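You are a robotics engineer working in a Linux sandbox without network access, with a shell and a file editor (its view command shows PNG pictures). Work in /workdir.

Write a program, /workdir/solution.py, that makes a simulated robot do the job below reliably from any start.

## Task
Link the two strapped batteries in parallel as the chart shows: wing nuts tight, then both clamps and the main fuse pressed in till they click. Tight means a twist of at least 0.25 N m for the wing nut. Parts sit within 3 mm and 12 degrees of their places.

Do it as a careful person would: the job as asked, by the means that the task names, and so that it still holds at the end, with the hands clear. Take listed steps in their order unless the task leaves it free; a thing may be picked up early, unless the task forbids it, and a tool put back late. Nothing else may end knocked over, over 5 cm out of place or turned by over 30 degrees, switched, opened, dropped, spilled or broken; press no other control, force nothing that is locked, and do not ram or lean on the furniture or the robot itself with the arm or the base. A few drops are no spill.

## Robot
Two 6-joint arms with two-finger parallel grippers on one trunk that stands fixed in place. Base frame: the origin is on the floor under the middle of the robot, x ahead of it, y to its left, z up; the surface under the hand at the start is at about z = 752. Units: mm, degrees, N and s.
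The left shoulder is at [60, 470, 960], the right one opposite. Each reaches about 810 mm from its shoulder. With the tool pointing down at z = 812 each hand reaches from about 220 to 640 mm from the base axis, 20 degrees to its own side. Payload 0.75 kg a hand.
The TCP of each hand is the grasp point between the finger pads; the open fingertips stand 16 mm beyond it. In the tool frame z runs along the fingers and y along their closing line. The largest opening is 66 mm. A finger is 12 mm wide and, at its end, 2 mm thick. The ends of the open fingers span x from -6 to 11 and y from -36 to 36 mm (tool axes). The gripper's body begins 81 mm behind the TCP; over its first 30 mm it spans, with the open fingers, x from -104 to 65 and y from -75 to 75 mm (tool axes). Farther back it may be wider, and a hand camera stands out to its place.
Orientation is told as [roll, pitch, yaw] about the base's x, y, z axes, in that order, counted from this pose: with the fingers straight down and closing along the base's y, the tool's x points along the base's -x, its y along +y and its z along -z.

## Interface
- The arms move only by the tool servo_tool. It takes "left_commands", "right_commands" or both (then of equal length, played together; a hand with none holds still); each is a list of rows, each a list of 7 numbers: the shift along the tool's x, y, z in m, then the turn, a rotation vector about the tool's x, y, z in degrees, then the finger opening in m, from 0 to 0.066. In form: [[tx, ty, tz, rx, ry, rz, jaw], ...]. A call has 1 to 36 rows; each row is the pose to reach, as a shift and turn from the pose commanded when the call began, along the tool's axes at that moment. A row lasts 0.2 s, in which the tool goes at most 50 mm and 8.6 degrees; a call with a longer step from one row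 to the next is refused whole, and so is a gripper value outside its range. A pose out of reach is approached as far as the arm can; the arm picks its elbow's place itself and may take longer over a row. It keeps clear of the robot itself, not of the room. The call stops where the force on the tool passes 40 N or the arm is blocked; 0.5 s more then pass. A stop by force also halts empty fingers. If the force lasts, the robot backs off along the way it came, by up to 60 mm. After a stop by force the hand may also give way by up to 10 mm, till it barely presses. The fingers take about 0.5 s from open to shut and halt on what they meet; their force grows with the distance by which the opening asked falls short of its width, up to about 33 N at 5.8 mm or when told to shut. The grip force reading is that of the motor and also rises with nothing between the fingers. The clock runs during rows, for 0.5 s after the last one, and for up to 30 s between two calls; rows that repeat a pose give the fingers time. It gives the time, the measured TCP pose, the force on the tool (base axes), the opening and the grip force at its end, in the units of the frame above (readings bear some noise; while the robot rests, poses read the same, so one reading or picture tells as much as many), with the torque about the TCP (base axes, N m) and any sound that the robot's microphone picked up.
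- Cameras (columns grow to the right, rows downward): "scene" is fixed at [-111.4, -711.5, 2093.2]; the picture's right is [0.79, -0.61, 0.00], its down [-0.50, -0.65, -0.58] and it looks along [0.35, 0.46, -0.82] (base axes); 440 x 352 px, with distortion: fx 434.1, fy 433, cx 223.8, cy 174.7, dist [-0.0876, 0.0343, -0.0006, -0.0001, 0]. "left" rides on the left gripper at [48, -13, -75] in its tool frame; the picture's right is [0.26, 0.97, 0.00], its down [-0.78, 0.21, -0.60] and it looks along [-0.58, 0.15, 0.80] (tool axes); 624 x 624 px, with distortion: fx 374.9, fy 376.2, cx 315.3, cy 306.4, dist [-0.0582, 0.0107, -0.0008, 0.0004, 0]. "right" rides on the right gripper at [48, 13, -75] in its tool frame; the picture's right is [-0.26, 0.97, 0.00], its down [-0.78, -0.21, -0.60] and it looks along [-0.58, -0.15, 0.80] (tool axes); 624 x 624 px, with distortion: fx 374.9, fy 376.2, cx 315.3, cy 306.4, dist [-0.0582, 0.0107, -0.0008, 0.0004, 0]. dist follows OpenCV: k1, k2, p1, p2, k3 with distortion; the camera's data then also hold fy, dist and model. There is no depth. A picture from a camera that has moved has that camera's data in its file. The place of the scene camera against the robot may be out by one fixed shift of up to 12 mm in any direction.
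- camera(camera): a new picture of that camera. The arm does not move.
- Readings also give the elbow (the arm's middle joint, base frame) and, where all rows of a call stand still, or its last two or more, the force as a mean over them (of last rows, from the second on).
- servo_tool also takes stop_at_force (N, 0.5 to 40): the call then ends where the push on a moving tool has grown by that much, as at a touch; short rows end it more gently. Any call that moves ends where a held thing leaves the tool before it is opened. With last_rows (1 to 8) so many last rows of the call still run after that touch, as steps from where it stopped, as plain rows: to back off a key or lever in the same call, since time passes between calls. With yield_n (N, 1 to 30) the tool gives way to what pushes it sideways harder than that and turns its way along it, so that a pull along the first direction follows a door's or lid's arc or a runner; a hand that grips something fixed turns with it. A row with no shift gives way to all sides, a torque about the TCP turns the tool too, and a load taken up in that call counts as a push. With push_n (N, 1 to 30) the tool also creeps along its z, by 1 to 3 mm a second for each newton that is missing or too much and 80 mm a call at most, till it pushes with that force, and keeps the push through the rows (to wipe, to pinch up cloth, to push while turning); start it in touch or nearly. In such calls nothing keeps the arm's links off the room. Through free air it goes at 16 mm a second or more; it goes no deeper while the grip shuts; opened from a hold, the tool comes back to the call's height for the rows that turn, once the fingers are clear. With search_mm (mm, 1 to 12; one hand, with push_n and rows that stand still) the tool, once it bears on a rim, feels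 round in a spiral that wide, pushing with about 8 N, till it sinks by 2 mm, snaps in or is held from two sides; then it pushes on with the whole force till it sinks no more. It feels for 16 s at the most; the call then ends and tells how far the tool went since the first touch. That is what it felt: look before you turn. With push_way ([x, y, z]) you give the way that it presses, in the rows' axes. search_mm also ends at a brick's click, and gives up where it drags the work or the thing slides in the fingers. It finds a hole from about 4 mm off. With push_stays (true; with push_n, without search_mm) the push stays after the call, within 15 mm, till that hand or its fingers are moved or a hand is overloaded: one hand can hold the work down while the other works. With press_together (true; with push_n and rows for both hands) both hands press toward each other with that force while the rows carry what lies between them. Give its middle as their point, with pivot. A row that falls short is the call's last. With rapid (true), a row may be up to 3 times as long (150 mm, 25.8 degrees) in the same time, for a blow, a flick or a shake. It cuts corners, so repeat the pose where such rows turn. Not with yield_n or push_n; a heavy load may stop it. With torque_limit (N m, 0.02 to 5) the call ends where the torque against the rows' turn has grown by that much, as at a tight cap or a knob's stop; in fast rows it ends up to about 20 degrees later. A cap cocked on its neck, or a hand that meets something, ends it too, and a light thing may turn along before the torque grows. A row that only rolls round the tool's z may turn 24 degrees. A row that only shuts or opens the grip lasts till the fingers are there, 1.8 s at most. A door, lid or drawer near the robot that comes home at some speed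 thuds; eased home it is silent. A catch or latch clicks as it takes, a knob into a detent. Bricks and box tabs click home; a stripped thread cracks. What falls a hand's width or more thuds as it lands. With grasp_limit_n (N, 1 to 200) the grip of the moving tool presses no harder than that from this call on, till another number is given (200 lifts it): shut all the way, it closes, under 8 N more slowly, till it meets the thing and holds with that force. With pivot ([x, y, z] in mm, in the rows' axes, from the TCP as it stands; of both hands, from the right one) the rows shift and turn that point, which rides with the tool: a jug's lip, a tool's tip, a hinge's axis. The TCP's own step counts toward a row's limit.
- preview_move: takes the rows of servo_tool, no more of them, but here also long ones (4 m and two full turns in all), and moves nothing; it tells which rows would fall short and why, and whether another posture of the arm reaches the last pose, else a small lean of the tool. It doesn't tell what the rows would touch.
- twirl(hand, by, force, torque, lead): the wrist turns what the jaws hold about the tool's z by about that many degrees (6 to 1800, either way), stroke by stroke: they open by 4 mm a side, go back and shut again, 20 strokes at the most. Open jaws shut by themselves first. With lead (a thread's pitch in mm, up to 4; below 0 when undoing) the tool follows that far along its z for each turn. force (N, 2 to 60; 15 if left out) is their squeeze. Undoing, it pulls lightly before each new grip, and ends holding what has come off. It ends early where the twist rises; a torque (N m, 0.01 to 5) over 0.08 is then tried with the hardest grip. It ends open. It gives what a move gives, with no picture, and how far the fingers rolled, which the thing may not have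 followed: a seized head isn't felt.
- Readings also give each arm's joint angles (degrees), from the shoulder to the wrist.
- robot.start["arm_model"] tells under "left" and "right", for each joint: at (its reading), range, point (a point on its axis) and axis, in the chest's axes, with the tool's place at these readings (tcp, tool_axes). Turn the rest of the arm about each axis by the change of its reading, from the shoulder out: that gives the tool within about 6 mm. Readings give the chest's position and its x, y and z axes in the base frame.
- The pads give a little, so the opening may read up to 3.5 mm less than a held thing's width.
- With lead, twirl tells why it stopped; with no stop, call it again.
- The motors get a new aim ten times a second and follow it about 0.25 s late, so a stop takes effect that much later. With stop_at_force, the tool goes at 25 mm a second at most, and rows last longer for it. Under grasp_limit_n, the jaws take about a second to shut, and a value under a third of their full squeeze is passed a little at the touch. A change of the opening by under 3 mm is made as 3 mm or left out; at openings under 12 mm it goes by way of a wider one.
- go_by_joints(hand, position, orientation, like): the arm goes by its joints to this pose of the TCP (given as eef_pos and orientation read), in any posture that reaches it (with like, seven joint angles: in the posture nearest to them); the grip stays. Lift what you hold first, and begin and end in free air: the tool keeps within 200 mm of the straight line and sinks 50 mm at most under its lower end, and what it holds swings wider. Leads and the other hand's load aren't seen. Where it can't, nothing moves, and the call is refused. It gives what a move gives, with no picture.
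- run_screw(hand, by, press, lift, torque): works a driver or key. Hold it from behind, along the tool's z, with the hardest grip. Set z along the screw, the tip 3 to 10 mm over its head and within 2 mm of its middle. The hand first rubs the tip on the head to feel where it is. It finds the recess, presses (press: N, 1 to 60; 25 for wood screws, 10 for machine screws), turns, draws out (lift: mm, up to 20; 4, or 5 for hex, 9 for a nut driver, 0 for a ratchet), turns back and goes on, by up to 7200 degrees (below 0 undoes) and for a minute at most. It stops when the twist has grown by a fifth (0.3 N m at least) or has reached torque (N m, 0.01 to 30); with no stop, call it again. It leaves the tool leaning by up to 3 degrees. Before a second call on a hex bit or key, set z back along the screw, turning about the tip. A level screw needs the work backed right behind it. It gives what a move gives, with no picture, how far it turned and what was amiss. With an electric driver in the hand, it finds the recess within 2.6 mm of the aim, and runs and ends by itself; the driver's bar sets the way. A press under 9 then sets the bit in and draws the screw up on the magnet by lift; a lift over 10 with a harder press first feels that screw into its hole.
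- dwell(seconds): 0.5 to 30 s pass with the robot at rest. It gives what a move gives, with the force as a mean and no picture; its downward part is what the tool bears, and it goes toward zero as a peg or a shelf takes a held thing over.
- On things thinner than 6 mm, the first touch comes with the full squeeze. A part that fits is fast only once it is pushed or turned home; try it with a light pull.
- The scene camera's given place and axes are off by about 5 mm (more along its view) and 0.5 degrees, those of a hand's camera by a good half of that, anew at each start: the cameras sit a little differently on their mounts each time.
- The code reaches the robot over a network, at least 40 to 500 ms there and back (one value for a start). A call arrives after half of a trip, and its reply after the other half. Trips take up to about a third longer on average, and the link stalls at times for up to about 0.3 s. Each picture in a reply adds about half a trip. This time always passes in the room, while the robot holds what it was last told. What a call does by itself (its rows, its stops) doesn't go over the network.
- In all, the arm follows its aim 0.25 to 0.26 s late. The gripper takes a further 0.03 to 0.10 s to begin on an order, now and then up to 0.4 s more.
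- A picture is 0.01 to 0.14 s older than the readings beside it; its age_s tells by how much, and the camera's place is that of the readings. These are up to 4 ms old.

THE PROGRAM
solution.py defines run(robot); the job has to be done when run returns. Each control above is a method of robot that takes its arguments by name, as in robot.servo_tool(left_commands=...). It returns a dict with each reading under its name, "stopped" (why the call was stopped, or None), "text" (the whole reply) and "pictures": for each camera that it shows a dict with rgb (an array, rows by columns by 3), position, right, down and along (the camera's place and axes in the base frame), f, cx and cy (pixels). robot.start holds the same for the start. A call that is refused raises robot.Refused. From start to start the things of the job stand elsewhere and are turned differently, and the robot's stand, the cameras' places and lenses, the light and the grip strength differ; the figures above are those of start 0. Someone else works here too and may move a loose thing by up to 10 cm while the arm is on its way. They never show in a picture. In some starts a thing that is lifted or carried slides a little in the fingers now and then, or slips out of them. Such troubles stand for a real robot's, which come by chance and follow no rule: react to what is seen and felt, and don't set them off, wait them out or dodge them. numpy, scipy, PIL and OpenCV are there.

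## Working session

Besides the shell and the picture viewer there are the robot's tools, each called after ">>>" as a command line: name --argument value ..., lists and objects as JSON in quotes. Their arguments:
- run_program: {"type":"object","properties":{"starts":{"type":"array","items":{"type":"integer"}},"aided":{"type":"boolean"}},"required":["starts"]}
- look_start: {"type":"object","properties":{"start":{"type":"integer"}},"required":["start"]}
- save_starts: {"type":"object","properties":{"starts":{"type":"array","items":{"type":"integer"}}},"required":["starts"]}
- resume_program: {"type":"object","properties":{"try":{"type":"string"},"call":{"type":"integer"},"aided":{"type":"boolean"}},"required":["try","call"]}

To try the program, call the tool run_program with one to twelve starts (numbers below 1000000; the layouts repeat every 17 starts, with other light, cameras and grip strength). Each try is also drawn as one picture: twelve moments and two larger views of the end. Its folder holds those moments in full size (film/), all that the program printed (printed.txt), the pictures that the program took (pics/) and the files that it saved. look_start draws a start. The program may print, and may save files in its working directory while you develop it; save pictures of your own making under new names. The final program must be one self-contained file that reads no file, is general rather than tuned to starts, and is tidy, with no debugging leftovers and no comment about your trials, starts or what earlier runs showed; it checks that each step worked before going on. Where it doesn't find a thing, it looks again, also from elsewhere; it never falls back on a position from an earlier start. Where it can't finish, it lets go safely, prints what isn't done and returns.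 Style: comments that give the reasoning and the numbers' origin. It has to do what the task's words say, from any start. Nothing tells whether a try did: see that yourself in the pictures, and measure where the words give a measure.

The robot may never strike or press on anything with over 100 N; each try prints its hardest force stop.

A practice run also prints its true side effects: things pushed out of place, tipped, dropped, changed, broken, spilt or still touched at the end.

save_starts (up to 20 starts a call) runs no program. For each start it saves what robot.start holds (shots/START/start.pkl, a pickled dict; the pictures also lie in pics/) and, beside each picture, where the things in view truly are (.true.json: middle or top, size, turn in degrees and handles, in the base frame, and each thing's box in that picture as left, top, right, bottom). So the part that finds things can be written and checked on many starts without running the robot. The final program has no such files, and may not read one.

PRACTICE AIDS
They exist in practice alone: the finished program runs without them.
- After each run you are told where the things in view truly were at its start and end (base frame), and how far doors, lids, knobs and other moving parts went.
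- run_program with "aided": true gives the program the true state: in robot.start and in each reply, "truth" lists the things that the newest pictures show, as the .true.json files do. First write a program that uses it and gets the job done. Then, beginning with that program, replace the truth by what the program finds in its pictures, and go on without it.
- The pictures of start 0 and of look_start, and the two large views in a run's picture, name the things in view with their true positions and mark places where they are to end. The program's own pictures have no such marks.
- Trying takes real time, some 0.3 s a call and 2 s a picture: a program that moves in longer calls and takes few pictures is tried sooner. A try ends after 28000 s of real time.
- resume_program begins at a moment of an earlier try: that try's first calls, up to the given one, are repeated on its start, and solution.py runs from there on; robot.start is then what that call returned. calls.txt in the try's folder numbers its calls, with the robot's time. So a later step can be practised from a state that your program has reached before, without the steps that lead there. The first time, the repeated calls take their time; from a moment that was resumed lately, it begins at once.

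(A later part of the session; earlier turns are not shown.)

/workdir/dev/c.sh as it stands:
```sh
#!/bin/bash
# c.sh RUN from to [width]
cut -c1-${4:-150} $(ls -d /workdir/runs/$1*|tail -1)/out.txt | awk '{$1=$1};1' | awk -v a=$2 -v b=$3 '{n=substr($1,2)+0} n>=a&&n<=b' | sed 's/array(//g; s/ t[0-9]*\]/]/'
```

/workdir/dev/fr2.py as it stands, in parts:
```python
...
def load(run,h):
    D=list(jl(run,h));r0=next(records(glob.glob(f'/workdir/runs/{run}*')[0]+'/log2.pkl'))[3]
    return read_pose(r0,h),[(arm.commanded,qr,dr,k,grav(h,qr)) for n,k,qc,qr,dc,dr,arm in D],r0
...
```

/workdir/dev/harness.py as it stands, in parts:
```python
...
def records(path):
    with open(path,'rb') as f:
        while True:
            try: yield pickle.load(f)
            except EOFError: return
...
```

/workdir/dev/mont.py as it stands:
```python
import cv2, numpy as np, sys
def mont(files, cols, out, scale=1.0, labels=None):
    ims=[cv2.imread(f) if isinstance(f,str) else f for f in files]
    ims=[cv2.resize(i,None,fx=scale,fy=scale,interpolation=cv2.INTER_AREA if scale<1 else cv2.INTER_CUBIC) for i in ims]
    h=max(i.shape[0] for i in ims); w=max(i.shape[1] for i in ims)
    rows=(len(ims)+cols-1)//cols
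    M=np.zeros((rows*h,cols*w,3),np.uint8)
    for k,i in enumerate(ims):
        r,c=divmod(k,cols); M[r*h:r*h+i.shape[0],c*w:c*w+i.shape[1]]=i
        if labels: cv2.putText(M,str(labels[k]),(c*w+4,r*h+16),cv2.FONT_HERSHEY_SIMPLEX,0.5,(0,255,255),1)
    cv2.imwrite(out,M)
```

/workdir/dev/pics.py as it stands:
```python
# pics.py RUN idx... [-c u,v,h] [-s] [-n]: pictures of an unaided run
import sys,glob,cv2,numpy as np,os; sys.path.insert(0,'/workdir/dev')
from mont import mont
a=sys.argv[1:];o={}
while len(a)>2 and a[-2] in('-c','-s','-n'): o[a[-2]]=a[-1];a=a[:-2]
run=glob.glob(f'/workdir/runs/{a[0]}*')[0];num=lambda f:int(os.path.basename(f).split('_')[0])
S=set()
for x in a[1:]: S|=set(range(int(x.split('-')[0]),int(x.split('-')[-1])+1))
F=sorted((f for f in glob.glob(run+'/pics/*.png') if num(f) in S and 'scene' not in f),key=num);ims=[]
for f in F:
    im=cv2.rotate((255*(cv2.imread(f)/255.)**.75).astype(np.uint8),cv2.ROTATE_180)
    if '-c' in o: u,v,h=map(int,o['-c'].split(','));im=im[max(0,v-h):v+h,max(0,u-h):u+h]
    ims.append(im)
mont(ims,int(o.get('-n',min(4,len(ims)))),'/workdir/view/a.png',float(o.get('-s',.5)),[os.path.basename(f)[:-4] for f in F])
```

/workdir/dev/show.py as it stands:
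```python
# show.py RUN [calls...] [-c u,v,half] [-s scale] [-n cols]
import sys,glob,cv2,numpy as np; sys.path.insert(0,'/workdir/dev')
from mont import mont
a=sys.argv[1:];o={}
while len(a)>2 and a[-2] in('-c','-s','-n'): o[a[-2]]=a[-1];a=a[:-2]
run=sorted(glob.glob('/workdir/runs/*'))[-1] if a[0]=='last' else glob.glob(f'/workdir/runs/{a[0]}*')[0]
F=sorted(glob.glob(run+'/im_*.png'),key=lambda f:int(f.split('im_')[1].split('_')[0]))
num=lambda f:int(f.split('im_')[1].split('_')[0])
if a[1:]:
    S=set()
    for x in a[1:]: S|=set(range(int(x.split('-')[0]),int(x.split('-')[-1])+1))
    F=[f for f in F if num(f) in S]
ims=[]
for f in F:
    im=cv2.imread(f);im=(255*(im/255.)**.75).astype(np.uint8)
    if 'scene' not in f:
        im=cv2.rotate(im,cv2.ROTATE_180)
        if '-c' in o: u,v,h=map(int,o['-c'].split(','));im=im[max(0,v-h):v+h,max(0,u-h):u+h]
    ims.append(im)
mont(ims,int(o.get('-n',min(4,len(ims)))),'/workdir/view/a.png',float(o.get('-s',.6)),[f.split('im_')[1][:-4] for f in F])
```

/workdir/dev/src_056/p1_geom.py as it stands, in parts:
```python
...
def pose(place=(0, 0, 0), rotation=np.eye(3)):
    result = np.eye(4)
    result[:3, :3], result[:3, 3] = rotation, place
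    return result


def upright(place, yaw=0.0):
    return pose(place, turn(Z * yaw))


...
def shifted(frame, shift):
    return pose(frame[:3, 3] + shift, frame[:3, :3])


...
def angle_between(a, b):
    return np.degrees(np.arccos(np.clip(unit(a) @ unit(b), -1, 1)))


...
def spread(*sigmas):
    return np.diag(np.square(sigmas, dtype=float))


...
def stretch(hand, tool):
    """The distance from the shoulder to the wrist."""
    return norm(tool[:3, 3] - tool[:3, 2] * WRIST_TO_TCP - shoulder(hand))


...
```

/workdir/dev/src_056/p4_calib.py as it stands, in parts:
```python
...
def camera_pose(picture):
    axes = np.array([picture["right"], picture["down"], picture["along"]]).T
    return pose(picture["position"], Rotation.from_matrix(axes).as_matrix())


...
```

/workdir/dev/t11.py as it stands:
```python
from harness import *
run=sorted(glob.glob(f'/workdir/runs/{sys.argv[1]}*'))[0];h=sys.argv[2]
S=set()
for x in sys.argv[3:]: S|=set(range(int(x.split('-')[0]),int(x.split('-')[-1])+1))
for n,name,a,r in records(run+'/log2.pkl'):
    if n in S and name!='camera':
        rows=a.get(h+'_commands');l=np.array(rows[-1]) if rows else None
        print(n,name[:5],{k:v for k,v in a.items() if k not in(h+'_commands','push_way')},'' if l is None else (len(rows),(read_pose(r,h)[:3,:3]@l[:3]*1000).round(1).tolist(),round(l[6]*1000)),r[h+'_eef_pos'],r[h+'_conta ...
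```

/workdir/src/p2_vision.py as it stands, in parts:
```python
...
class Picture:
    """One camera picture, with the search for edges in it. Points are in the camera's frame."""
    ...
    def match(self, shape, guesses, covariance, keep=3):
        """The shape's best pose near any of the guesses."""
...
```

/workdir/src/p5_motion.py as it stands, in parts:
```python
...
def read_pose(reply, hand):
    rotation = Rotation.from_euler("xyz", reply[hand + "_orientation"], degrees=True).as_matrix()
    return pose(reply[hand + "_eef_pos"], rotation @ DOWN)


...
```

View /workdir/view/a.png

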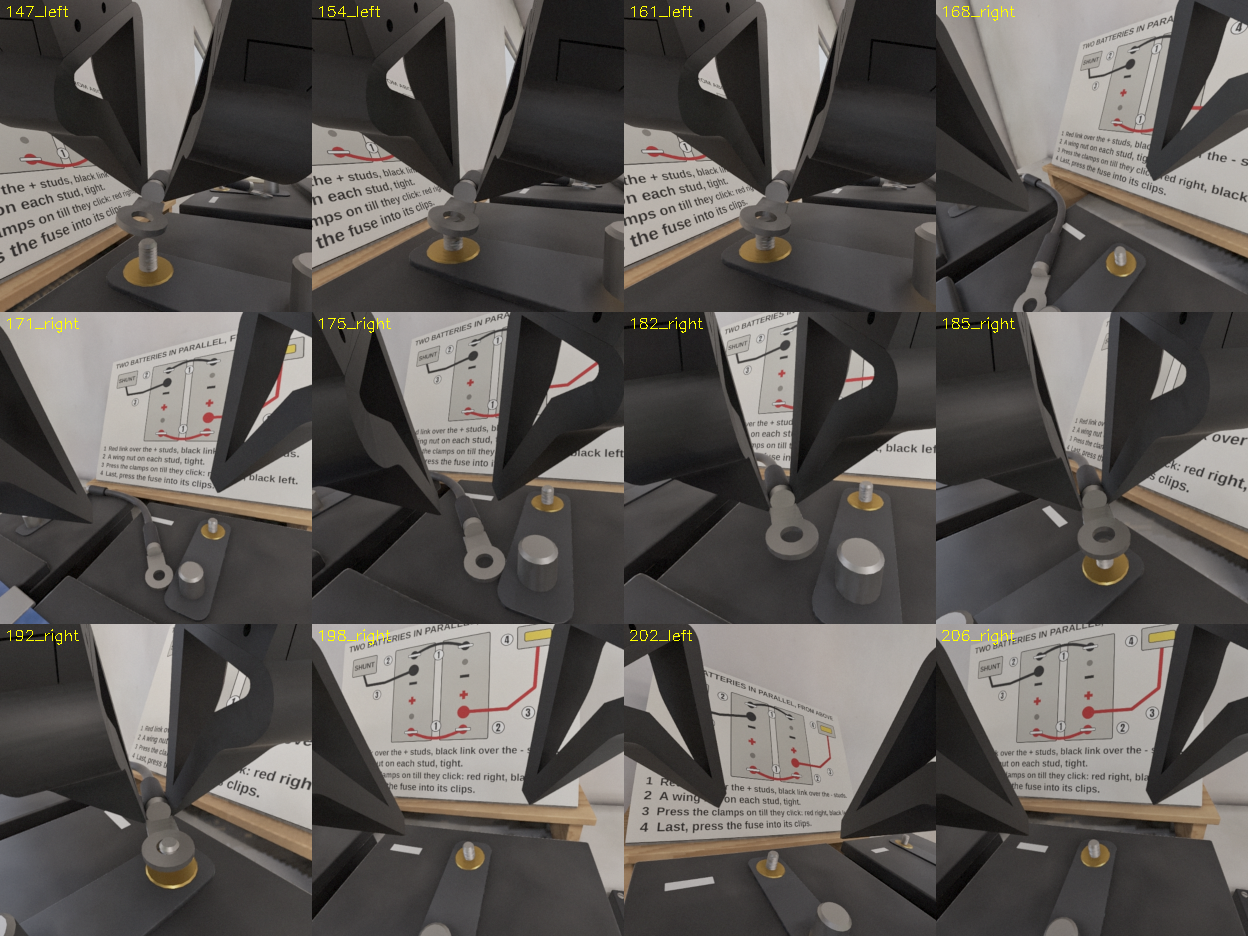

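```bash
cd /workdir/dev && cat > t72.py <<'E'
from harness import *
import re
rows=[]
for run in sorted(sum([glob.glob(f'/workdir/runs/{a}*') for a in sys.argv[1:]],[])):
    L=[l for l in open(run+'/out.txt') if re.match(r'\[\d+ t\d+\] ring \[',l)]
    if not L: continue
    R={n:r for n,name,a,r in records(run+'/log2.pkl') if name=='camera'}
    for l in L:
        n=int(l[1:].split()[0]);v=[np.array(x.split(),float) for x in re.findall(r'\[([^\]t]*)\]',l)]
        off,tip=v[0],norm(v[1][:2])
        if off[2]>16: continue
        hand=list(R[n]['pictures'])[0];p=np.array(R[n][hand+'_eef_pos'])
        T=[t for t in R[n].get('truth',[]) if 'ring lug' in t['name']]
        if not T: continue
        t=min(T,key=lambda t:norm(np.array(t['middle'])-p))
        rows.append((off[2],norm(off[:2]),tip,t['middle'][2]-929-20.5*np.sin(np.radians(tip))*0.47,run[-12:],n,hand[0]))
rows.sort()
print(len(rows))
for r in rows:
    if r[0]>8.3: print('%.1f lat %.1f tip %.0f true %.1f'%r[:4],*r[4:])
print(np.histogram([r[0] for r in rows],np.arange(0,17))[0])
E
python t72.py 054 055 057; grep -h tighten ../runs/057_start212/out.txt
```

```text
[547 t936] tighten 18 [0.01 0.06 0.07 0.05 0.07 0.07 0.12 0.67] [61.6 40.  49.1 -1.7 82.7 -3.2] [ 1.1 -0.8 -4.9] 27.4
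[858 t1491] tighten 12 [0.05 0.1  0.08 0.11 0.06 0.05 0.89] [ 43.5   4.8 104.1  -2.3  68.6   7.3] [-0.6 -3.4  1.3] 26.4Traceback (most recent call last):
  File "/workdir/dev/t72.py", line 12, in <module>
    hand=list(R[n]['pictures'])[0];p=np.array(R[n][hand+'_eef_pos'])
                                              ~~~~^^^^^^^^^^^^^^^^^
KeyError: 'right_eef_pos'
```

```bash
cd /workdir/dev && sed -i "s/p=np.array(R\[n\]\[hand+'_eef_pos'\])/p=np.array(R[n]['pictures'][hand]['position'])+80*np.array(R[n]['pictures'][hand]['along'])/" t72.py && python t72.py 054 055 057
```

```text
Traceback (most recent call last):
  File "/workdir/dev/t72.py", line 15, in <module>
    t=min(T,key=lambda t:norm(np.array(t['middle'])-p))
  File "/workdir/dev/t72.py", line 15, in <lambda>
    t=min(T,key=lambda t:norm(np.array(t['middle'])-p))
                                       ~^^^^^^^^^^
KeyError: 'middle'
```

```bash
cd /workdir/dev && cat tl.py | head -20
```

```text
# tl.py RUN NAME calls : truth of things over calls
from harness import *
run=sorted(glob.glob(f'/workdir/runs/{sys.argv[1]}*'))[0];nm=sys.argv[2]
S=set()
for x in sys.argv[3:]: S|=set(range(int(x.split('-')[0]),int(x.split('-')[-1])+1))
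for n,name,a,r in records(run+'/log2.pkl'):
    if n in S and name=='camera' and r.get('truth'):
        print(n,a['camera'][0],[(*[int(v) for v in t['centre']],t.get('yaw'),t.get('tilt')) for t in r['truth'] if nm in t['name']])
```

```bash
cd /workdir/dev && sed -i "s/t\['middle'\]/t['centre']/g" t72.py && python t72.py 054 055 057
```

```text
162
8.3 lat 0.9 tip 0 true 8.0 054_start145 88 r
8.3 lat 0.6 tip 0 true 10.0 055_start209 147 l
8.3 lat 0.9 tip 1 true 7.9 055_start205 84 r
8.4 lat 0.9 tip 10 true -1.6 054_start137 250 l
8.4 lat 1.9 tip 10 true 7.3 057_start215 152 l
8.4 lat 0.9 tip 0 true 7.9 055_start209 81 r
8.5 lat 0.6 tip 0 true 8.9 055_start203 79 r
8.5 lat 1.0 tip 2 true 6.7 057_start216 106 l
8.6 lat 0.6 tip 1 true 7.9 054_start141 235 r
8.6 lat 0.7 tip 0 true 8.0 054_start138 111 l
8.7 lat 0.6 tip 0 true 8.0 057_start221 150 l
8.7 lat 0.7 tip 0 true 8.0 055_start207 189 r
8.7 lat 0.2 tip 1 true 3.8 055_start202 105 l
8.7 lat 1.0 tip 0 true 8.0 054_start145 111 l
8.8 lat 0.9 tip 0 true 9.0 055_start210 198 r
8.8 lat 1.2 tip 0 true 9.0 057_start217 82 r
8.8 lat 0.3 tip 0 true 7.9 055_start203 105 l
8.8 lat 1.4 tip 0 true 8.9 055_start200 82 r
8.9 lat 1.1 tip 0 true 7.9 054_start138 85 r
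8.9 lat 1.9 tip 10 true 8.3 055_start201 186 r
8.9 lat 0.9 tip 0 true 8.0 057_start215 82 r
8.9 lat 0.5 tip 0 true 8.0 054_start142 105 l
8.9 lat 0.7 tip 4 true 8.4 057_start217 106 l
9.0 lat 0.5 tip 5 true 8.2 057_start216 146 l
9.0 lat 0.9 tip 1 true 9.9 057_start212 92 r
9.0 lat 0.2 tip 1 true 7.9 057_start222 177 r
9.0 lat 0.7 tip 1 true 8.9 054_start144 110 l
9.0 lat 0.4 tip 0 true 9.0 057_start215 182 r
9.1 lat 0.3 tip 10 true 10.3 055_start211 166 l
9.1 lat 1.7 tip 5 true 9.1 057_start216 174 r
9.1 lat 1.3 tip 5 true 9.1 055_start208 250 l
9.2 lat 0.8 tip 0 true 8.0 057_start223 192 r
9.2 lat 0.6 tip 0 true 9.0 055_start200 106 l
9.2 lat 2.5 tip 11 true 9.1 057_start212 186 r
9.2 lat 1.0 tip 0 true 8.9 055_start200 179 r
9.2 lat 0.8 tip 1 true 7.9 057_start216 82 r
9.2 lat 0.2 tip 0 true 7.9 057_start222 108 l
9.2 lat 0.9 tip 0 true 8.9 054_start137 145 r
9.3 lat 0.2 tip 0 true 8.9 055_start211 191 r
9.3 lat 0.3 tip 0 true 8.9 054_start141 107 l
9.4 lat 0.6 tip 1 true 8.9 055_start211 86 r
9.4 lat 1.1 tip 0 true 8.0 057_start217 160 l
9.4 lat 1.4 tip 5 true 10.1 057_start213 155 l
9.5 lat 1.1 tip 0 true 9.0 055_start204 82 r
9.6 lat 0.3 tip 0 true 8.9 057_start221 178 r
9.6 lat 0.7 tip 1 true 8.8 054_start140 139 r
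9.6 lat 1.0 tip 1 true 8.9 055_start211 112 l
9.6 lat 0.7 tip 0 true 9.0 057_start221 82 r
9.9 lat 0.9 tip 5 true 9.2 057_start221 108 l
9.9 lat 0.9 tip 1 true 8.9 055_start204 110 l
10.0 lat 0.5 tip 10 true 9.3 057_start214 179 r
10.0 lat 0.7 tip 0 true 10.0 055_start206 179 r
10.0 lat 1.1 tip 1 true 8.9 055_start201 110 l
10.1 lat 0.5 tip 5 true 9.1 057_start220 149 l
10.1 lat 1.1 tip 15 true 8.5 055_start207 160 l
10.1 lat 2.9 tip 1 true 10.9 054_start137 336 l
10.2 lat 0.6 tip 5 true 9.1 055_start201 160 l
10.4 lat 0.5 tip 5 true 9.2 057_start222 150 l
10.4 lat 0.8 tip 1 true 9.8 057_start213 109 l
10.5 lat 0.2 tip 16 true 9.4 055_start208 200 r
10.7 lat 1.0 tip 10 true 10.3 055_start202 151 l
10.7 lat 2.6 tip 15 true 10.5 057_start223 154 l
10.8 lat 1.2 tip 10 true 10.3 057_start218 173 r
10.9 lat 1.8 tip 15 true 10.5 057_start223 161 l
10.9 lat 0.8 tip 10 true 11.3 057_start219 152 l
11.1 lat 2.3 tip 15 true 10.5 055_start208 173 r
11.2 lat 1.5 tip 10 true 12.4 055_start211 159 l
11.3 lat 0.4 tip 10 true 10.3 057_start214 172 r
11.4 lat 0.0 tip 0 true 11.0 057_start217 186 r
11.4 lat 2.4 tip 1 true 11.9 054_start137 343 l
11.5 lat 2.1 tip 15 true 11.5 055_start208 186 r
11.7 lat 1.1 tip 1 true 11.9 057_start213 183 r
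11.7 lat 2.6 tip 1 true 11.9 054_start137 350 l
11.8 lat 2.5 tip 5 true 13.1 055_start201 153 l
11.8 lat 1.4 tip 16 true 11.4 055_start208 193 r
12.0 lat 1.1 tip 0 true 11.0 055_start209 180 r
12.0 lat 2.2 tip 0 true 12.0 054_start137 329 l
12.2 lat 0.9 tip 15 true 12.5 055_start208 180 r
12.2 lat 0.5 tip 0 true 13.0 057_start212 86 r
12.2 lat 4.8 tip 1 true 12.9 054_start142 208 l
12.6 lat 2.8 tip 1 true 12.8 054_start140 354 l
12.7 lat 0.7 tip 1 true 11.9 055_start205 185 r
12.7 lat 2.4 tip 0 true 13.0 057_start215 106 l
12.8 lat 3.1 tip 1 true 12.8 054_start140 339 l
12.9 lat 9.2 tip 9 true 10.6 057_start214 165 r
13.0 lat 1.2 tip 1 true 12.9 057_start213 187 r
13.1 lat 1.1 tip 5 true 12.1 055_start200 148 l
13.1 lat 1.8 tip 6 true 13.1 055_start205 152 l
13.2 lat 1.3 tip 1 true 12.8 054_start140 361 l
13.2 lat 1.4 tip 1 true 12.8 054_start140 375 l
13.3 lat 1.5 tip 1 true 12.9 054_start140 368 l
13.4 lat 1.2 tip 1 true 12.8 054_start140 347 l
13.5 lat 5.4 tip 10 true 10.3 057_start212 193 r
13.6 lat 2.2 tip 0 true 13.0 055_start209 175 r
14.0 lat 3.9 tip 1 true 14.8 054_start137 322 l
14.1 lat 0.4 tip 1 true 12.9 054_start140 343 l
14.9 lat 6.5 tip 10 true 13.4 057_start212 181 r
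15.3 lat 23.4 tip 14 true 13.7 055_start202 172 r
[ 0  0  1  4  4 10 17 21 34 23 15 10 10  9  3  1]
```

```bash
cd /workdir && dev/c.sh 057_start218 895 1075 200; echo; dev/c.sh 057_start216 895 925 200
```

```text
[896] tighten 12 [0.05 0.06 0.07 0.05 0.04 0.03 0.63] [ 44. 7.2 101.1 -5.9 73.3 10.4] [-1.1 -0.2 -3. ] 25.7
[903] nut on 0.72 135.18 3.03 112.68 (111, 937.0, 0)
[904] == the red clamp
[907] scan red clamp [(0.75, [ 700., -373., 737.])), (0.23, [ 679., -368., 743.]))]
[910] again red clamp 0.93 96 [-5. 0.7 3.5 -0.3 0.3 0. ]
[913] take 0.94 95.06 [-0.28 0.12 -0.28 -0.4 -0.16 -0.08]
[914] at grasp [ 0.96 -0.77 2.15 -0.09 0.05 -0.11] [11.1 58.7 53.2 -9.3 45.3 21.3] [-7.8 -1.4 1.8]
[922] held 0.78 71 [ -4.53 0. 1.02 0.38 -17.07 0.67] 30.8
[931] held 0.73 65 [ -2.93 0.24 -0.16 -0.56 -10.65 -0.75] 30.8
[932] Trouble with the red clamp: the right arm fell short of a pose.
[933] not risen [ 0.39 1.83 -7.96 -0.55 0.54 0.29] [6.5 8.1 0.6]
[945] == the red clamp
[948] left at red clamp 0.16 15.99 [ 0.23 -6.59 11.99 -9.05 4.24 -82.2 ]
[951] scan red clamp [(0.77, [ 699., -377., 737.])), (0.25, [ 679., -374., 741.]))]
[954] again red clamp 0.94 96 [-4.9 0.6 3.6 -0.3 0.2 -0.2]
[957] take 0.93 94.73 [-0.31 0.48 0.02 -0.44 -0.26 -0.06]
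[958] at grasp [ 0.07 1.39 0.69 -0.2 -0.18 0.3 ] [10.6 57.7 55.6 -7.4 42.9 16.2] [-6.7 -2.1 1.5]
[962] held 0.26 11 [-0.62 5.64 0.14 1.05 -1.17 0.41] 0.0
[962] held 0.94 73 [ 4.36 6.05 20.14 0.29 -0.06 -0.15] 0.0
[962] held 0.59 44 [ 4.96 6.07 19.14 0.35 4.06 -0.14] 0.0
[962] not taken 0.0
[967] again red clamp 0.95 97 [ 3. 3.1 0.4 -0.3 0.2 -0.3]
[970] take 0.93 94.86 [ 0.17 0.42 -0.4 -0.47 -0.19 -0.15]
[971] at grasp [-0.14 -0.56 2.56 0.09 -0.16 -0.15] [10.7 58.5 53.4 -7.3 44.4 16.7] [-7.5 -1.5 1.2]
[979] held 0.8 72 [ -6.53 -0.18 1.37 0.96 -23.2 1.63] 30.8
[985] < servo_tool right hand out of reach, approached as far as the arm can: row 1 (row 1: the arm is stretched; short by 4.0 mm and 0.0 degrees)
[990] < servo_tool right hand out of reach, approached as far as the arm can: row 1 (row 1: the arm is stretched; short by 5.0 mm and 0.0 degrees)
[993] Trouble with the red clamp: the right arm fell short of a pose.
[994] not risen [ 0.39 0.04 -11.33 -1.49 0.96 -0.32] [6.4 8.9 1.1]
[1005] not risen [-2.54 -1.55 -7.29 -0.37 0.81 -0.07] [-0.6 0.7 -1.2]
[1007] == the red clamp
[1010] left at red clamp 0.18 18.15 [ -0.04 -6.53 11.4 -5.09 0. -86.72]
[1013] scan red clamp [(0.74, [ 701., -373., 738.])), (0.26, [ 681., -371., 742.]))]
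[1016] again red clamp 0.93 94 [-3.6 0.6 2.7 -0.5 0.3 -0.3]
[1019] take 0.93 95.21 [ 0.02 0.38 -0.21 -0.41 -0.19 -0.02]
[1021] at grasp [ 0.76 0.67 0.4 -0.87 -0.15 0.47] [11. 59.1 52.6 -8.1 44.7 16.3] [-0.4 -0.6 0.4]
[1029] held 0.77 70 [ -4. -0.05 1.01 0.69 -15.06 0.99] 30.8
[1036] lowered red clamp {} [-0.09 -0.59 5.92] [ 0.77 0.01 -0.2 ] [5. 4.5 7.5]
[1043] press 16 [ 5.4 4.9 15.5] [397.48 13.87 955.17] 31.2
[1050] < servo_tool heard: snap
[1050] press 23 [ 3.2 4.9 24.2] [397.67 13.95 953.18] 31.2
[1057] press 23 [ 3.7 4. 25.4] [397.66 14.23 952.27] 31.2
[1065] not risen [ -0.9 -3.04 -13.45 -2.09 1.46 -0.06] [6.1 7.6 0.8]
[1068] seated red clamp 0.84 [-0.86 -1.81 2.02 1.15 0.13 0.8 ]
[1069] == laying out the fuse
[1072] scan fuse [(0.6, [580., 530., 753.])), (0.35, [692., 456., 760.])), (0.25, [586., 517., 755.]))]
[1075] again fuse 0.78 85 [-5.1 -2. 6.7 0.1 0.9 0.4]

[895] < servo_tool heard: snap
[896] press 23 [ 4.5 -2.2 24.5] [548.3 124.44 953.8 ] 30.7
[903] press 23 [ 5.2 -4. 25.3] [548.71 124.18 953.4 ] 30.7
[911] < servo_tool stopped in row 3 (left hand): the force on the tool passed its limit at 40 N (the readings are from after the stop); the commanded pose is now the measured one
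[911] not risen [ 14.27 -6.47 -20.08 -0.3 -0.95 1.22] [-3.7 3.5 -4.8]
[914] seated black clamp 0.77 [-0.84 1.17 -0.39 0.2 0.82 0.43]
[915] == the fuse
[918] scan fuse holder [(0.72, [ 683., -290., 763.])), (0.57, [ 693., -288., 754.])), (0.17, [ 665., -285., 765.]))]
[921] again fuse holder 0.71 162 [-1.1 -1.5 2.3 -0.2 -0.1 -0. ]
[924] again fuse 0.77 86 [ 3.3 1.5 -1.2 -0.2 -0. 0.6]
```

```bash
cd /workdir && python dev/t11.py 057_start218 right 918-933 1029-1036 1057-1068| cut -c1-220; echo; python dev/t11.py 057_start216 left 903-914 | cut -c1-220; python dev/t11.py 057_start222 left 888-897 | cut -c1-220;  grep -c "not risen" runs/057_start*/out.txt | cut -d: -f2 | tr '\n' ' '
```

```text
919 servo {} (35, [-354.2, -338.6, 203.7], 0) [397.7, 19.2, 1002.7] [-5.0, -7.5, -3.0] 30.8 
920 servo {} (2, [-4.0, -0.2, -7.2], 0) [397.5, 21.9, 985.3] [7.5, 6.5, 0.7] 30.8 
921 dwell {'seconds': 0.5}  [397.3, 21.9, 985.4] [6.7, 6.6, 0.0] 30.8 
923 servo {} (3, [-4.0, -12.2, -19.6], 0) [389.7, 15.7, 974.0] [-3.6, -5.1, -1.8] 30.8 
924 servo {} (1, [-1.7, 0.2, -2.6], 0) [389.7, 15.7, 973.9] [-1.6, -5.0, 0.3] 30.8 
925 servo {} (1, [0.6, -1.3, -2.5], 0) [389.5, 14.8, 973.8] [-1.3, -4.0, 0.7] 31.2 
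926 servo {} (1, [0.3, -1.2, -2.5], 0) [389.6, 14.7, 973.8] [2.9, 1.0, 8.7] 30.8 
927 servo {} (1, [5.1, -1.6, 4.9], 0) [389.4, 13.8, 973.8] [-1.2, -1.6, 2.9] 30.8 
928 servo {} (1, [-0.5, -0.1, 1.5], 0) [389.4, 13.4, 973.8] [0.0, -1.7, 1.9] 30.8 
929 servo {} (2, [-3.0, 4.1, 0.7], 0) [389.3, 13.3, 973.8] [0.2, -2.0, 0.9] 30.8 
930 dwell {'seconds': 0.5}  [389.4, 13.3, 973.8] [-0.8, -2.8, 0.9] 30.8 
932 servo {} (2, [-15.3, -22.3, -15.0], 0) [374.3, -3.0, 955.3] [3.2, 2.6, 11.2] 31.2 
933 servo {} (7, [-17.9, -28.9, 29.0], 0) [355.0, -30.6, 972.4] [6.5, 8.1, 0.6] 30.8 
1030 servo {} (3, [-2.5, -0.7, -7.0], 0) [394.9, 19.2, 970.1] [-2.2, -3.4, -1.3] 31.2 
1031 servo {} (1, [-2.3, 1.0, -2.3], 0) [393.9, 19.8, 969.6] [-0.7, -2.8, -1.2] 30.8 
1032 servo {} (1, [0.9, -0.3, 1.1], 0) [393.6, 19.5, 970.4] [-1.0, -2.0, -1.1] 30.8 
1033 servo {} (1, [0.3, 0.3, 0.4], 0) [393.6, 19.5, 970.4] [-0.8, -0.7, -0.3] 30.8 
1034 servo {'push_n': 8} (10, [-0.0, -0.0, 0.0], 0) [394.3, 20.3, 957.4] [5.3, 4.4, 8.5] 30.8 
1035 dwell {'seconds': 0.5}  [394.3, 20.3, 957.4] [5.0, 4.5, 7.5] 30.8 
1057 servo {'push_n': 23} (10, [-0.0, -0.0, 0.0], 0) [393.8, 19.0, 954.1] [3.7, 4.0, 25.4] 31.2 
1058 servo {} (1, [4.6, 4.1, 13.7], 0) [394.0, 19.4, 953.7] [-3.4, -5.0, 15.2] 31.2 
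1059 servo {} (1, [-0.0, 1.1, 8.3], 0) [394.1, 19.6, 953.6] [-5.0, -6.2, 11.2] 31.2 
1060 servo {} (1, [-2.4, 0.9, 5.8], 0) [393.9, 19.5, 953.7] [-3.7, -3.3, 5.3] 31.2 
1061 servo {} (1, [-3.5, 1.6, 2.7], 0) [393.8, 19.5, 953.8] [-1.1, -3.4, 3.8] 31.2 
1062 servo {} (1, [2.0, -1.9, 1.9], 0) [393.9, 19.5, 953.7] [-1.5, -3.1, 2.0] 31.2 
1063 servo {} (1, [0.7, -1.4, 0.9], 0) [393.9, 19.5, 953.7] [7.6, 11.1, 9.0] 31.2 
1064 servo {} (1, [0.0, -0.0, -0.0], 45) [391.7, 16.0, 948.0] [1.1, 1.7, 1.4] 45.2 
1065 servo {} (3, [-13.6, -18.0, 25.4], 45) [379.2, -2.7, 959.5] [6.1, 7.6, 0.8] 45.2 
1066 servo {} (1, [-2.3, 4.6, 13.9], 45) [376.3, 0.5, 970.4] [3.2, 3.9, -0.7] 45.2 
1067 dwell {'seconds': 0.5}  [376.4, 1.4, 972.1] [5.1, 7.2, 0.7] 45.2 

903 servo {'push_n': 23} (10, [0.0, 0.0, 0.0], 0) [545.0, 123.7, 950.6] [5.2, -4.0, 25.3] 30.7 
904 servo {} (1, [4.4, -4.6, 13.6], 0) [545.7, 123.1, 950.5] [-4.6, 3.5, 15.5] 30.7 
905 servo {} (1, [0.8, -1.0, 8.7], 0) [545.8, 123.0, 950.4] [-6.5, 3.1, 10.5] 30.7 
906 servo {} (1, [-2.9, -3.4, 5.6], 0) [545.7, 122.9, 950.5] [-2.8, 1.7, 6.2] 30.7 
907 servo {} (1, [-0.5, -1.0, 3.4], 0) [545.8, 122.9, 950.6] [-2.5, 1.2, 4.5] 30.7 
908 servo {} (1, [-1.0, -1.4, 2.4], 0) [545.8, 122.8, 950.6] [-2.2, 3.2, 4.0] 30.7 
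909 servo {} (1, [1.8, 3.2, 2.0], 0) [545.7, 122.8, 950.6] [-3.2, 1.4, 1.7] 30.7 
910 servo {} (1, [-0.0, -0.0, 0.0], 45) [541.0, 125.7, 942.3] [-4.7, 2.9, -1.1] 44.6 
911 servo {} (3, [-22.5, 13.3, 21.9], 45) [537.9, 130.2, 947.2] [-3.7, 3.5, -4.8] 43.9 stopped in row 3 (left hand): the force on the tool passed its limit at 40 N (the readings are from after the stop); the commanded po
912 servo {} (3, [-16.3, 3.5, 25.5], 45) [523.0, 136.0, 963.6] [7.6, -3.9, 2.2] 44.6 
913 dwell {'seconds': 0.5}  [521.7, 135.2, 963.0] [8.0, -5.2, 1.3] 44.6 
888 servo {} (1, [4.6, -4.3, 13.6], 0) [544.9, 123.7, 955.1] [-5.9, 3.2, 15.7] 30.8 
889 servo {} (1, [-1.5, -3.2, 8.8], 0) [544.7, 123.6, 955.0] [-4.5, 3.1, 8.4] 30.8 
890 servo {} (1, [-0.7, -0.6, 4.5], 0) [544.6, 123.6, 955.0] [-3.8, 3.0, 6.5] 30.8 
891 servo {} (1, [-0.2, 0.4, 3.4], 0) [544.6, 123.7, 955.1] [-4.3, 1.6, 3.6] 30.6 
892 servo {} (1, [-3.0, -2.6, 1.8], 0) [544.5, 123.6, 955.1] [-1.6, 2.8, 3.3] 30.6 
893 servo {} (1, [1.9, 3.2, 1.6], 0) [544.5, 123.7, 955.1] [6.6, -4.2, 6.4] 30.6 
894 servo {} (1, [-0.0, 0.0, 0.0], 45) [540.7, 124.9, 948.8] [-5.2, 2.9, 0.3] 44.6 
895 servo {} (4, [-24.2, 14.0, 23.6], 45) [535.2, 133.8, 956.5] [-7.5, 4.7, -1.2] 44.6 stopped in row 4 (left hand): the force on the tool passed its limit at 40 N (the readings are from after the stop); the commanded po
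896 servo {} (5, [-17.6, 1.1, 22.2], 45) [522.7, 137.8, 964.5] [8.7, -3.5, 0.5] 44.6 
897 servo {} (1, [-2.7, -0.1, 9.4], 45) [517.2, 132.7, 974.7] [6.8, -3.5, 1.4] 44.6 
7 6 14 9 10 7 17 9 8 5 11 0 
```

```bash
cd /workdir && python dev/show.py 057_start218 913 918 922 931 1029 1068 -s 0.5 -n 3
```

```text
(no output)
```

View /workdir/view/a.png

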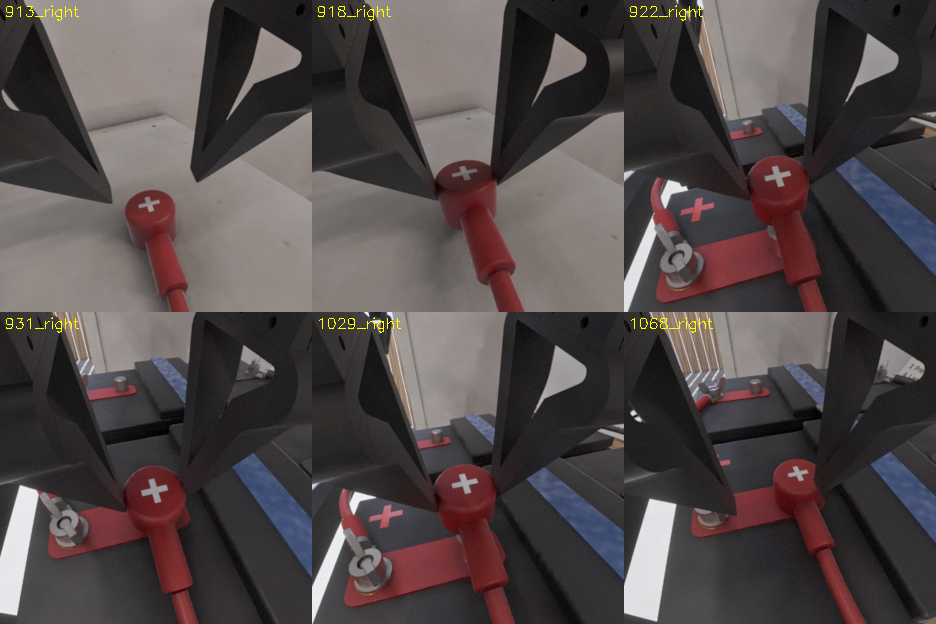

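```bash
cd /workdir/dev && grep -n "FULL_REACH\|WRIST_TO_TCP =" ../src/p1* | head -3; cat > t73.py <<'E'
from harness import *
import re,collections
D=collections.defaultdict(list)
for run in sorted(sum([glob.glob(f'/workdir/runs/{a}*') for a in sys.argv[1:]],[])):
    L=[l for l in open(run+'/out.txt') if '] lowered ' in l or '] held' in l]
    R={n:(name,a,r) for n,name,a,r in records(run+'/log2.pkl')}
    for l in L:
        if 'lowered' not in l or '{}' not in l: continue
        n=int(l[1:].split()[0]);h=R[n][1]['camera'];T=read_pose(R[n-1][2],h)
        D[l.split('lowered ')[1].split(' {')[0]].append((round(stretch(h,T)),round(angle_between(T[:3,2],-Z)),run[-3:]+h[0]))
for k,v in D.items(): print(k,len(v),sorted(v)[::-1][:14])
E
python t73.py 055 057; python - <<'E'
import sys; sys.path.insert(0,'/workdir/dev')
from harness import *
R={n:(name,a,r) for n,name,a,r in records('/workdir/runs/057_start218/log2.pkl')}
for n in (919,920,923,929,932,980,985,990,1030): 
    r=R[n][2]
    if 'right_eef_pos' in r: T=read_pose(r,'right');print(n,round(stretch('right',T)),round(angle_between(T[:3,2],-Z)))
E
```

```text
113:UPPER_ARM, FOREARM, WRIST_TO_TCP = np.array([60.0, 0.0, 300.0]), 300.0, 199.7
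114:FULL_REACH = norm(UPPER_ARM) + FOREARM
wing nut 94 [(583, 57, '202r'), (582, 32, '202l'), (581, 58, '219r'), (581, 58, '208r'), (580, 33, '211r'), (576, 57, '218r'), (576, 57, '212r'), (576, 48, '207l'), (571, 59, '214r'), (571, 59, '201r'), (571, 35, '219l'), (568, 36, '213r'), (566, 51, '215l'), (566, 38, '216r')]
red clamp 24 [(599, 10, '218r'), (595, 11, '208r'), (577, 19, '202r'), (570, 20, '212r'), (567, 1, '204r'), (564, 1, '211r'), (562, 23, '214r'), (562, 4, '213r'), (560, 1, '200r'), (557, 26, '201r'), (555, 4, '209r'), (548, 2, '205r'), (543, 30, '219r'), (536, 8, '217r')]
black clamp 23 [(603, 12, '222l'), (598, 12, '216l'), (597, 14, '203l'), (596, 23, '202l'), (596, 12, '200l'), (595, 13, '220l'), (593, 15, '217l'), (593, 10, '213l'), (590, 33, '215l'), (589, 21, '208l'), (587, 26, '219l'), (584, 7, '212l'), (583, 32, '206l'), (583, 21, '205l')]
fuse 23 [(569, 21, '216r'), (568, 21, '200r'), (568, 15, '204r'), (568, 13, '210r'), (567, 18, '207r'), (567, 16, '211r'), (566, 49, '219r'), (566, 41, '214r'), (566, 38, '212r'), (566, 22, '217r'), (566, 21, '222r'), (566, 21, '205r'), (565, 50, '208r'), (565, 40, '218r')]
919 576 24
920 570 25
923 605 8
929 606 7
932 605 3
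980 605 3
985 605 2
990 604 2
1030 605 9
```

```bash
cd /workdir && cat runs/056_start220/printed.txt; ls runs/056_start220/pics | grep png | sort -n | tail -62 | tr '\n' ' ' | sed 's/_right.png/r/g; s/_left.png/l/g'
```

```text
Trouble with the fuse: the fuse was not seen in its clips.
Trouble with the fuse: the fuse was not seen in its clips.
Trouble with the fuse: the fuse was not seen in its clips.
Trouble with the fuse: the fuse was not seen in its clips.
All done.
1077l 1086l 1089l 1092l 1097l 1101l 1108l 1129l 1133r 1136r 1140r 1143r 1148r 1152r 1159r 1174r 1180r 1183r 1186r 1189r 1194r 1211r 1214r 1220r 1224r 1229r 1245r 1251r 1254r 1257r 1260r 1266r 1271r 1275r 1279r 1297r 1303r 1306r 1309r 1312r 1315r 1318r 1321r 1326r 1330r 1338r 1341r 1344r 1348r 1351r 1369r 1375r 1378r 1381r 1384r 1387r 1403r 1409r 1416r 1420r 1427r 1442r 
```

```bash
cd /workdir && python dev/pics.py 056_start220 1152 1159 1174 1183 1186 1194 1211 1214 1229 1245 1297 1369 1403 1420 1427 1442 -s 0.5 -n 4
```

```text
(no output)
```

View /workdir/view/a.png

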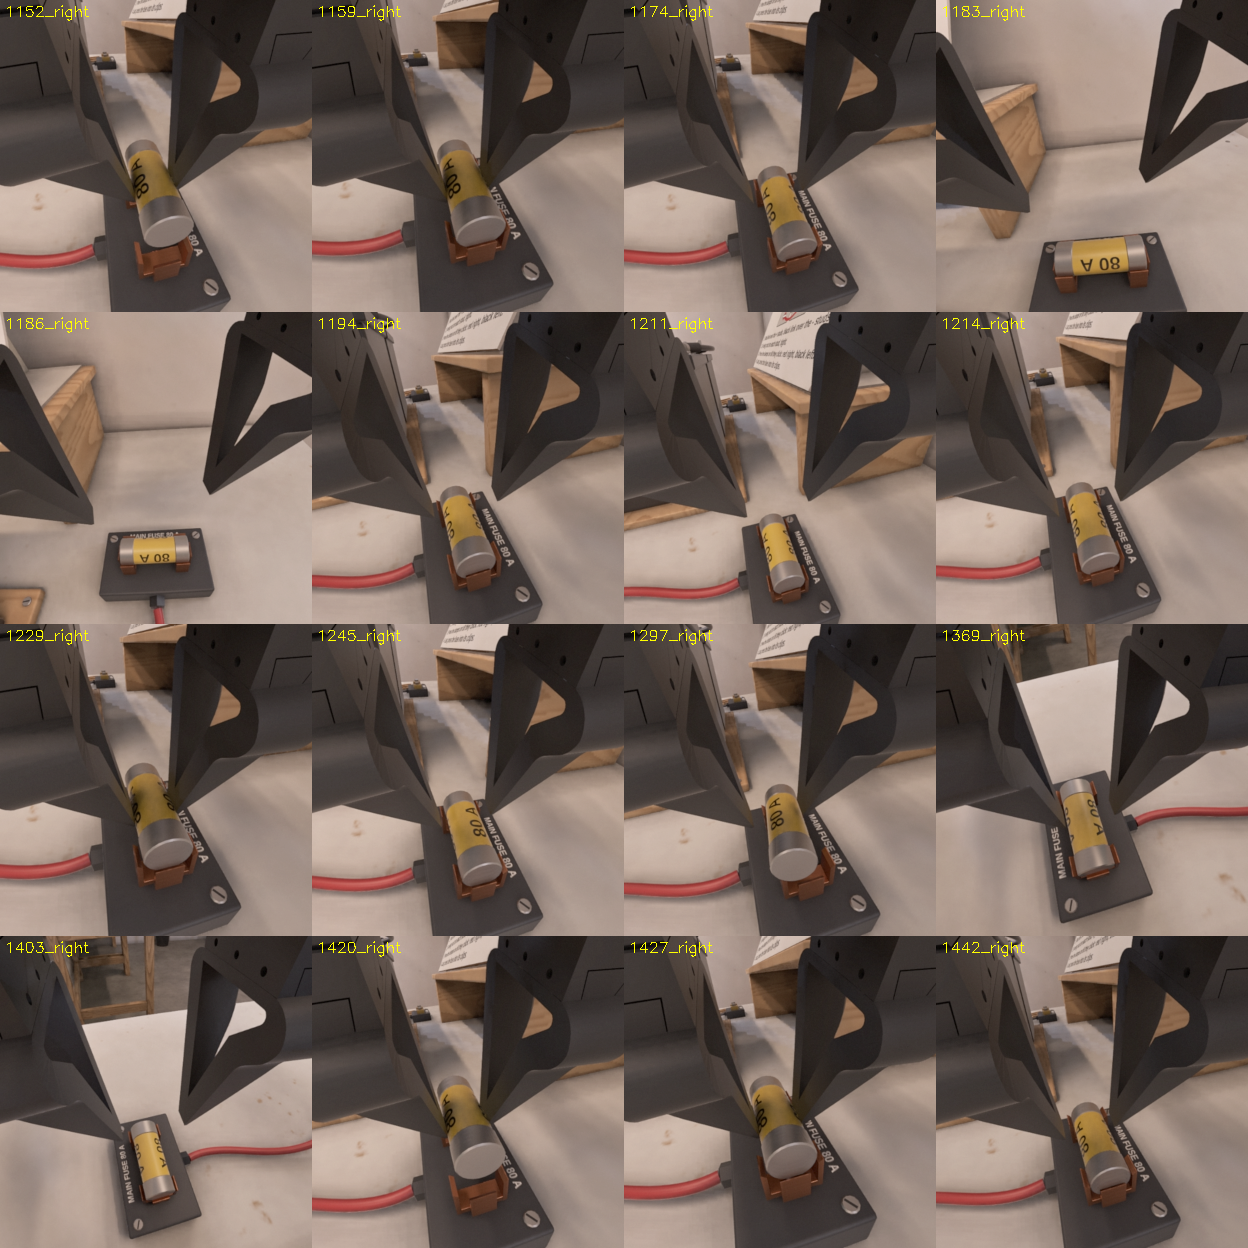

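```bash
cd /workdir/dev && cat > t74.py <<'E'
from harness import *
run=glob.glob(f'/workdir/runs/{sys.argv[1]}*')[0];H=upright(np.array(eval(sys.argv[2]),float),0)
for n in sys.argv[3:]:
    d=json.load(open(f'{run}/pics/{n}_right.json'));d['rgb']=cv2.imread(f'{run}/pics/{n}_right.png')[...,::-1]
    p=Picture(d);back=inv(camera_pose(d));best=None
    g=[back@shifted(H,np.array(s)) for s in np.random.default_rng(0).normal(size=(25,3))*9]
    h=p.match(HOLDER.shape,g,spread(6,6,6,3,3,3),3)
    f=p.match(FUSE.shape,[h.pose@shifted(FUSE_HOME,Z*z) for z in(0,3,6)],spread(2,2,2,4,4,4),3)
    rel=inv(h.pose)@f.pose
    print(n,'holder %.2f fuse %.2f'%(h.share,f.share),rel[:3,3]-FUSE_HOME[:3,3],'slope %.1f'%np.degrees(np.arcsin(rel[2,0])))
E
python t74.py 056_start220 "(626.5,-342.4,762)" 1174 1183 1186 1245 1254 1257 1369 1378 1381 1442
cat > t75.py <<'E'
from harness import *
for run in sorted(sum([glob.glob(f'/workdir/runs/{a}*') for a in sys.argv[1:]],[])):
    L=[l for l in open(run+'/out.txt') if '] seated fuse' in l]
    if not L: continue
    R={n:(name,a,r) for n,name,a,r in records(run+'/log2.pkl')}
    n=int(L[-1][1:].split()[0]);k=n-1
    while R[k][2].get('right_gripper_width',0)>R[n-1][2]['right_gripper_width']-3: k-=1
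    P=[read_pose(R[i][2],'right') for i in range(k,n)];T=P[0]
    t=[t for t in R[n][2]['truth'] if t['name']=='main fuse']
    print(run[-3:],'lean %.0f'%np.degrees(np.arcsin(T[2,1])),'F',R[k][2]['right_contact_force'],'open',(inv(T)@P[1])[:3,3].round(1),R[k+1][2]['right_contact_force'],'rise',(inv(T)@P[2])[:3,3].round(1),len(P),t and (t[0]['centre'][2],t[0].get('tilt')))
E
python t75.py 055 057
```

```text
1174 holder 0.47 fuse 0.79 [0.2  0.33 3.54] slope -0.3
1183 holder 0.58 fuse 0.80 [ 0.23 -0.13  4.6 ] slope -0.2
1186 holder 0.69 fuse 0.79 [-0.42 -0.32  4.76] slope -0.6
1245 holder 0.48 fuse 0.81 [0.37 1.12 4.64] slope -0.8
1254 holder 0.55 fuse 0.72 [0.17 0.37 6.27] slope -1.5
1257 holder 0.65 fuse 0.79 [-0.4   0.51  6.34] slope 0.4
1369 holder 0.50 fuse 0.74 [0.02 1.46 4.51] slope 0.6
1378 holder 0.57 fuse 0.81 [0.25 0.51 4.43] slope -0.1
1381 holder 0.69 fuse 0.81 [-0.45  0.46  4.71] slope 0.1
1442 holder 0.52 fuse 0.75 [0.24 1.2  1.06] slope -0.5
200 lean -18 F [0.3, 1.2, -0.2] open [0.  0.  0.1] [-2.9, -0.8, 1.0] rise [  1.9  -2.6 -22.4] 5 (779.0, 30)
201 lean -26 F [-3.1, -2.9, 6.0] open [-5.4  2.6  2.9] [2.2, 0.0, 1.1] rise [-11.1   4.  -14.5] 5 (779.0, 16)
202 lean -39 F [-8.6, -3.2, 8.6] open [-0.9 -2.3 -1. ] [0.1, 0.6, 0.5] rise [ -8.8  -3.5 -18.3] 5 (779.0, 49)
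203 lean -9 F [1.0, 0.2, 2.8] open [0.4 0.9 0.2] [-0.8, -0.6, 0.8] rise [ -0.8   1.7 -20.6] 5 (782.0, 106)
204 lean -12 F [-0.4, 0.3, 3.4] open [0.3 2.1 0.7] [1.2, 1.3, 1.5] rise [  4.    6.1 -18. ] 5 (779.0, 7)
205 lean -20 F [0.6, 1.0, 2.4] open [0.3 1.6 0.6] [0.7, -0.1, 0.4] rise [  4.9   3.7 -19.2] 5 (780.0, 29)
206 lean -18 F [4.6, 0.6, 2.0] open [-0.3  2.6  0.4] [-3.5, -0.5, 1.3] rise [  0.8   4.2 -18.3] 5 (779.0, 26)
207 lean -14 F [6.8, 0.3, 5.3] open [0.1 1.1 0.7] [2.5, -0.2, 0.7] rise [ -2.    4.  -19.3] 5 (779.0, 7)
208 lean -40 F [-3.5, -0.6, 2.4] open [-0.5 -2.3 -0.8] [-4.4, 0.1, 3.0] rise [ -3.   -9.9 -21.7] 5 (779.0, 6)
209 lean -10 F [4.2, 1.4, 3.4] open [0.2 1.7 0.6] [0.7, 0.3, 1.7] rise [  2.8   4.7 -18.1] 5 (780.0, 4)
210 lean -10 F [0.6, -0.3, 2.7] open [1.5 3.  2.6] [-0.9, 0.0, 2.3] rise [  3.8   7.1 -14.3] 5 (779.0, 24)
211 lean -10 F [0.4, -0.3, 2.7] open [0.4 1.6 0.4] [-1.8, -1.0, 1.1] rise [  0.9   4.4 -18.1] 5 (779.0, 12)
212 lean -26 F [-2.7, -1.0, 3.1] open [-0.2 -1.  -0.6] [-4.8, -2.1, 3.8] rise [ -2.5   1.1 -18.5] 5 (779.0, 16)
213 lean -13 F [0.5, 0.9, 3.5] open [0.5 1.2 0.8] [0.0, 0.4, 1.7] rise [  8.1   3.4 -16.4] 5 (779.0, 8)
214 lean -21 F [-7.9, -4.0, 4.0] open [-0.4 -2.  -0.4] [-1.3, -1.4, 4.9] rise [ -7.   0. -16.] 5 (779.0, 36)
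215 lean -16 F [0.7, -0.2, 2.0] open [1.3 1.1 0.6] [0.9, -0.6, 0.5] rise [  1.8   5.6 -16.9] 5 (779.0, 8)
216 lean -19 F [-2.3, -0.9, 0.9] open [0.8 2.4 1.1] [-3.8, -1.8, 1.8] rise [  1.1   5.  -17.1] 5 (779.0, 31)
217 lean -20 F [-2.3, 0.0, 2.7] open [ 0.2 -0.1 -0. ] [0.7, 0.5, -0.5] rise [  3.1   2.1 -15.7] 5 (779.0, 13)
218 lean -27 F [-4.4, -2.8, 5.6] open [-0.2  0.1 -0.1] [0.4, 0.2, -1.1] rise [ -6.7   2.2 -15.8] 5 (779.0, 18)
219 lean -39 F [-11.1, -3.7, 8.7] open [-1.1 -2.7 -1. ] [0.8, 0.6, 1.3] rise [ -8.2  -4.9 -19.2] 5 (779.0, 38)
220 lean -9 F [-1.6, -0.7, 2.0] open [0.1 2.1 1.5] [-2.0, 0.4, 1.3] rise [ -1.4   1.  -20.7] 5 (780.0, 21)
221 lean -11 F [0.7, 1.5, 2.5] open [-0.   0.2 -0.1] [-1.8, -0.9, -0.4] rise [  6.3   3.9 -17. ] 5 (779.0, 4)
222 lean -21 F [-0.1, 0.5, 4.0] open [0.7 1.8 0.9] [0.4, 0.9, 3.7] rise [  5.    3.3 -16.3] 5 (779.0, 10)
```

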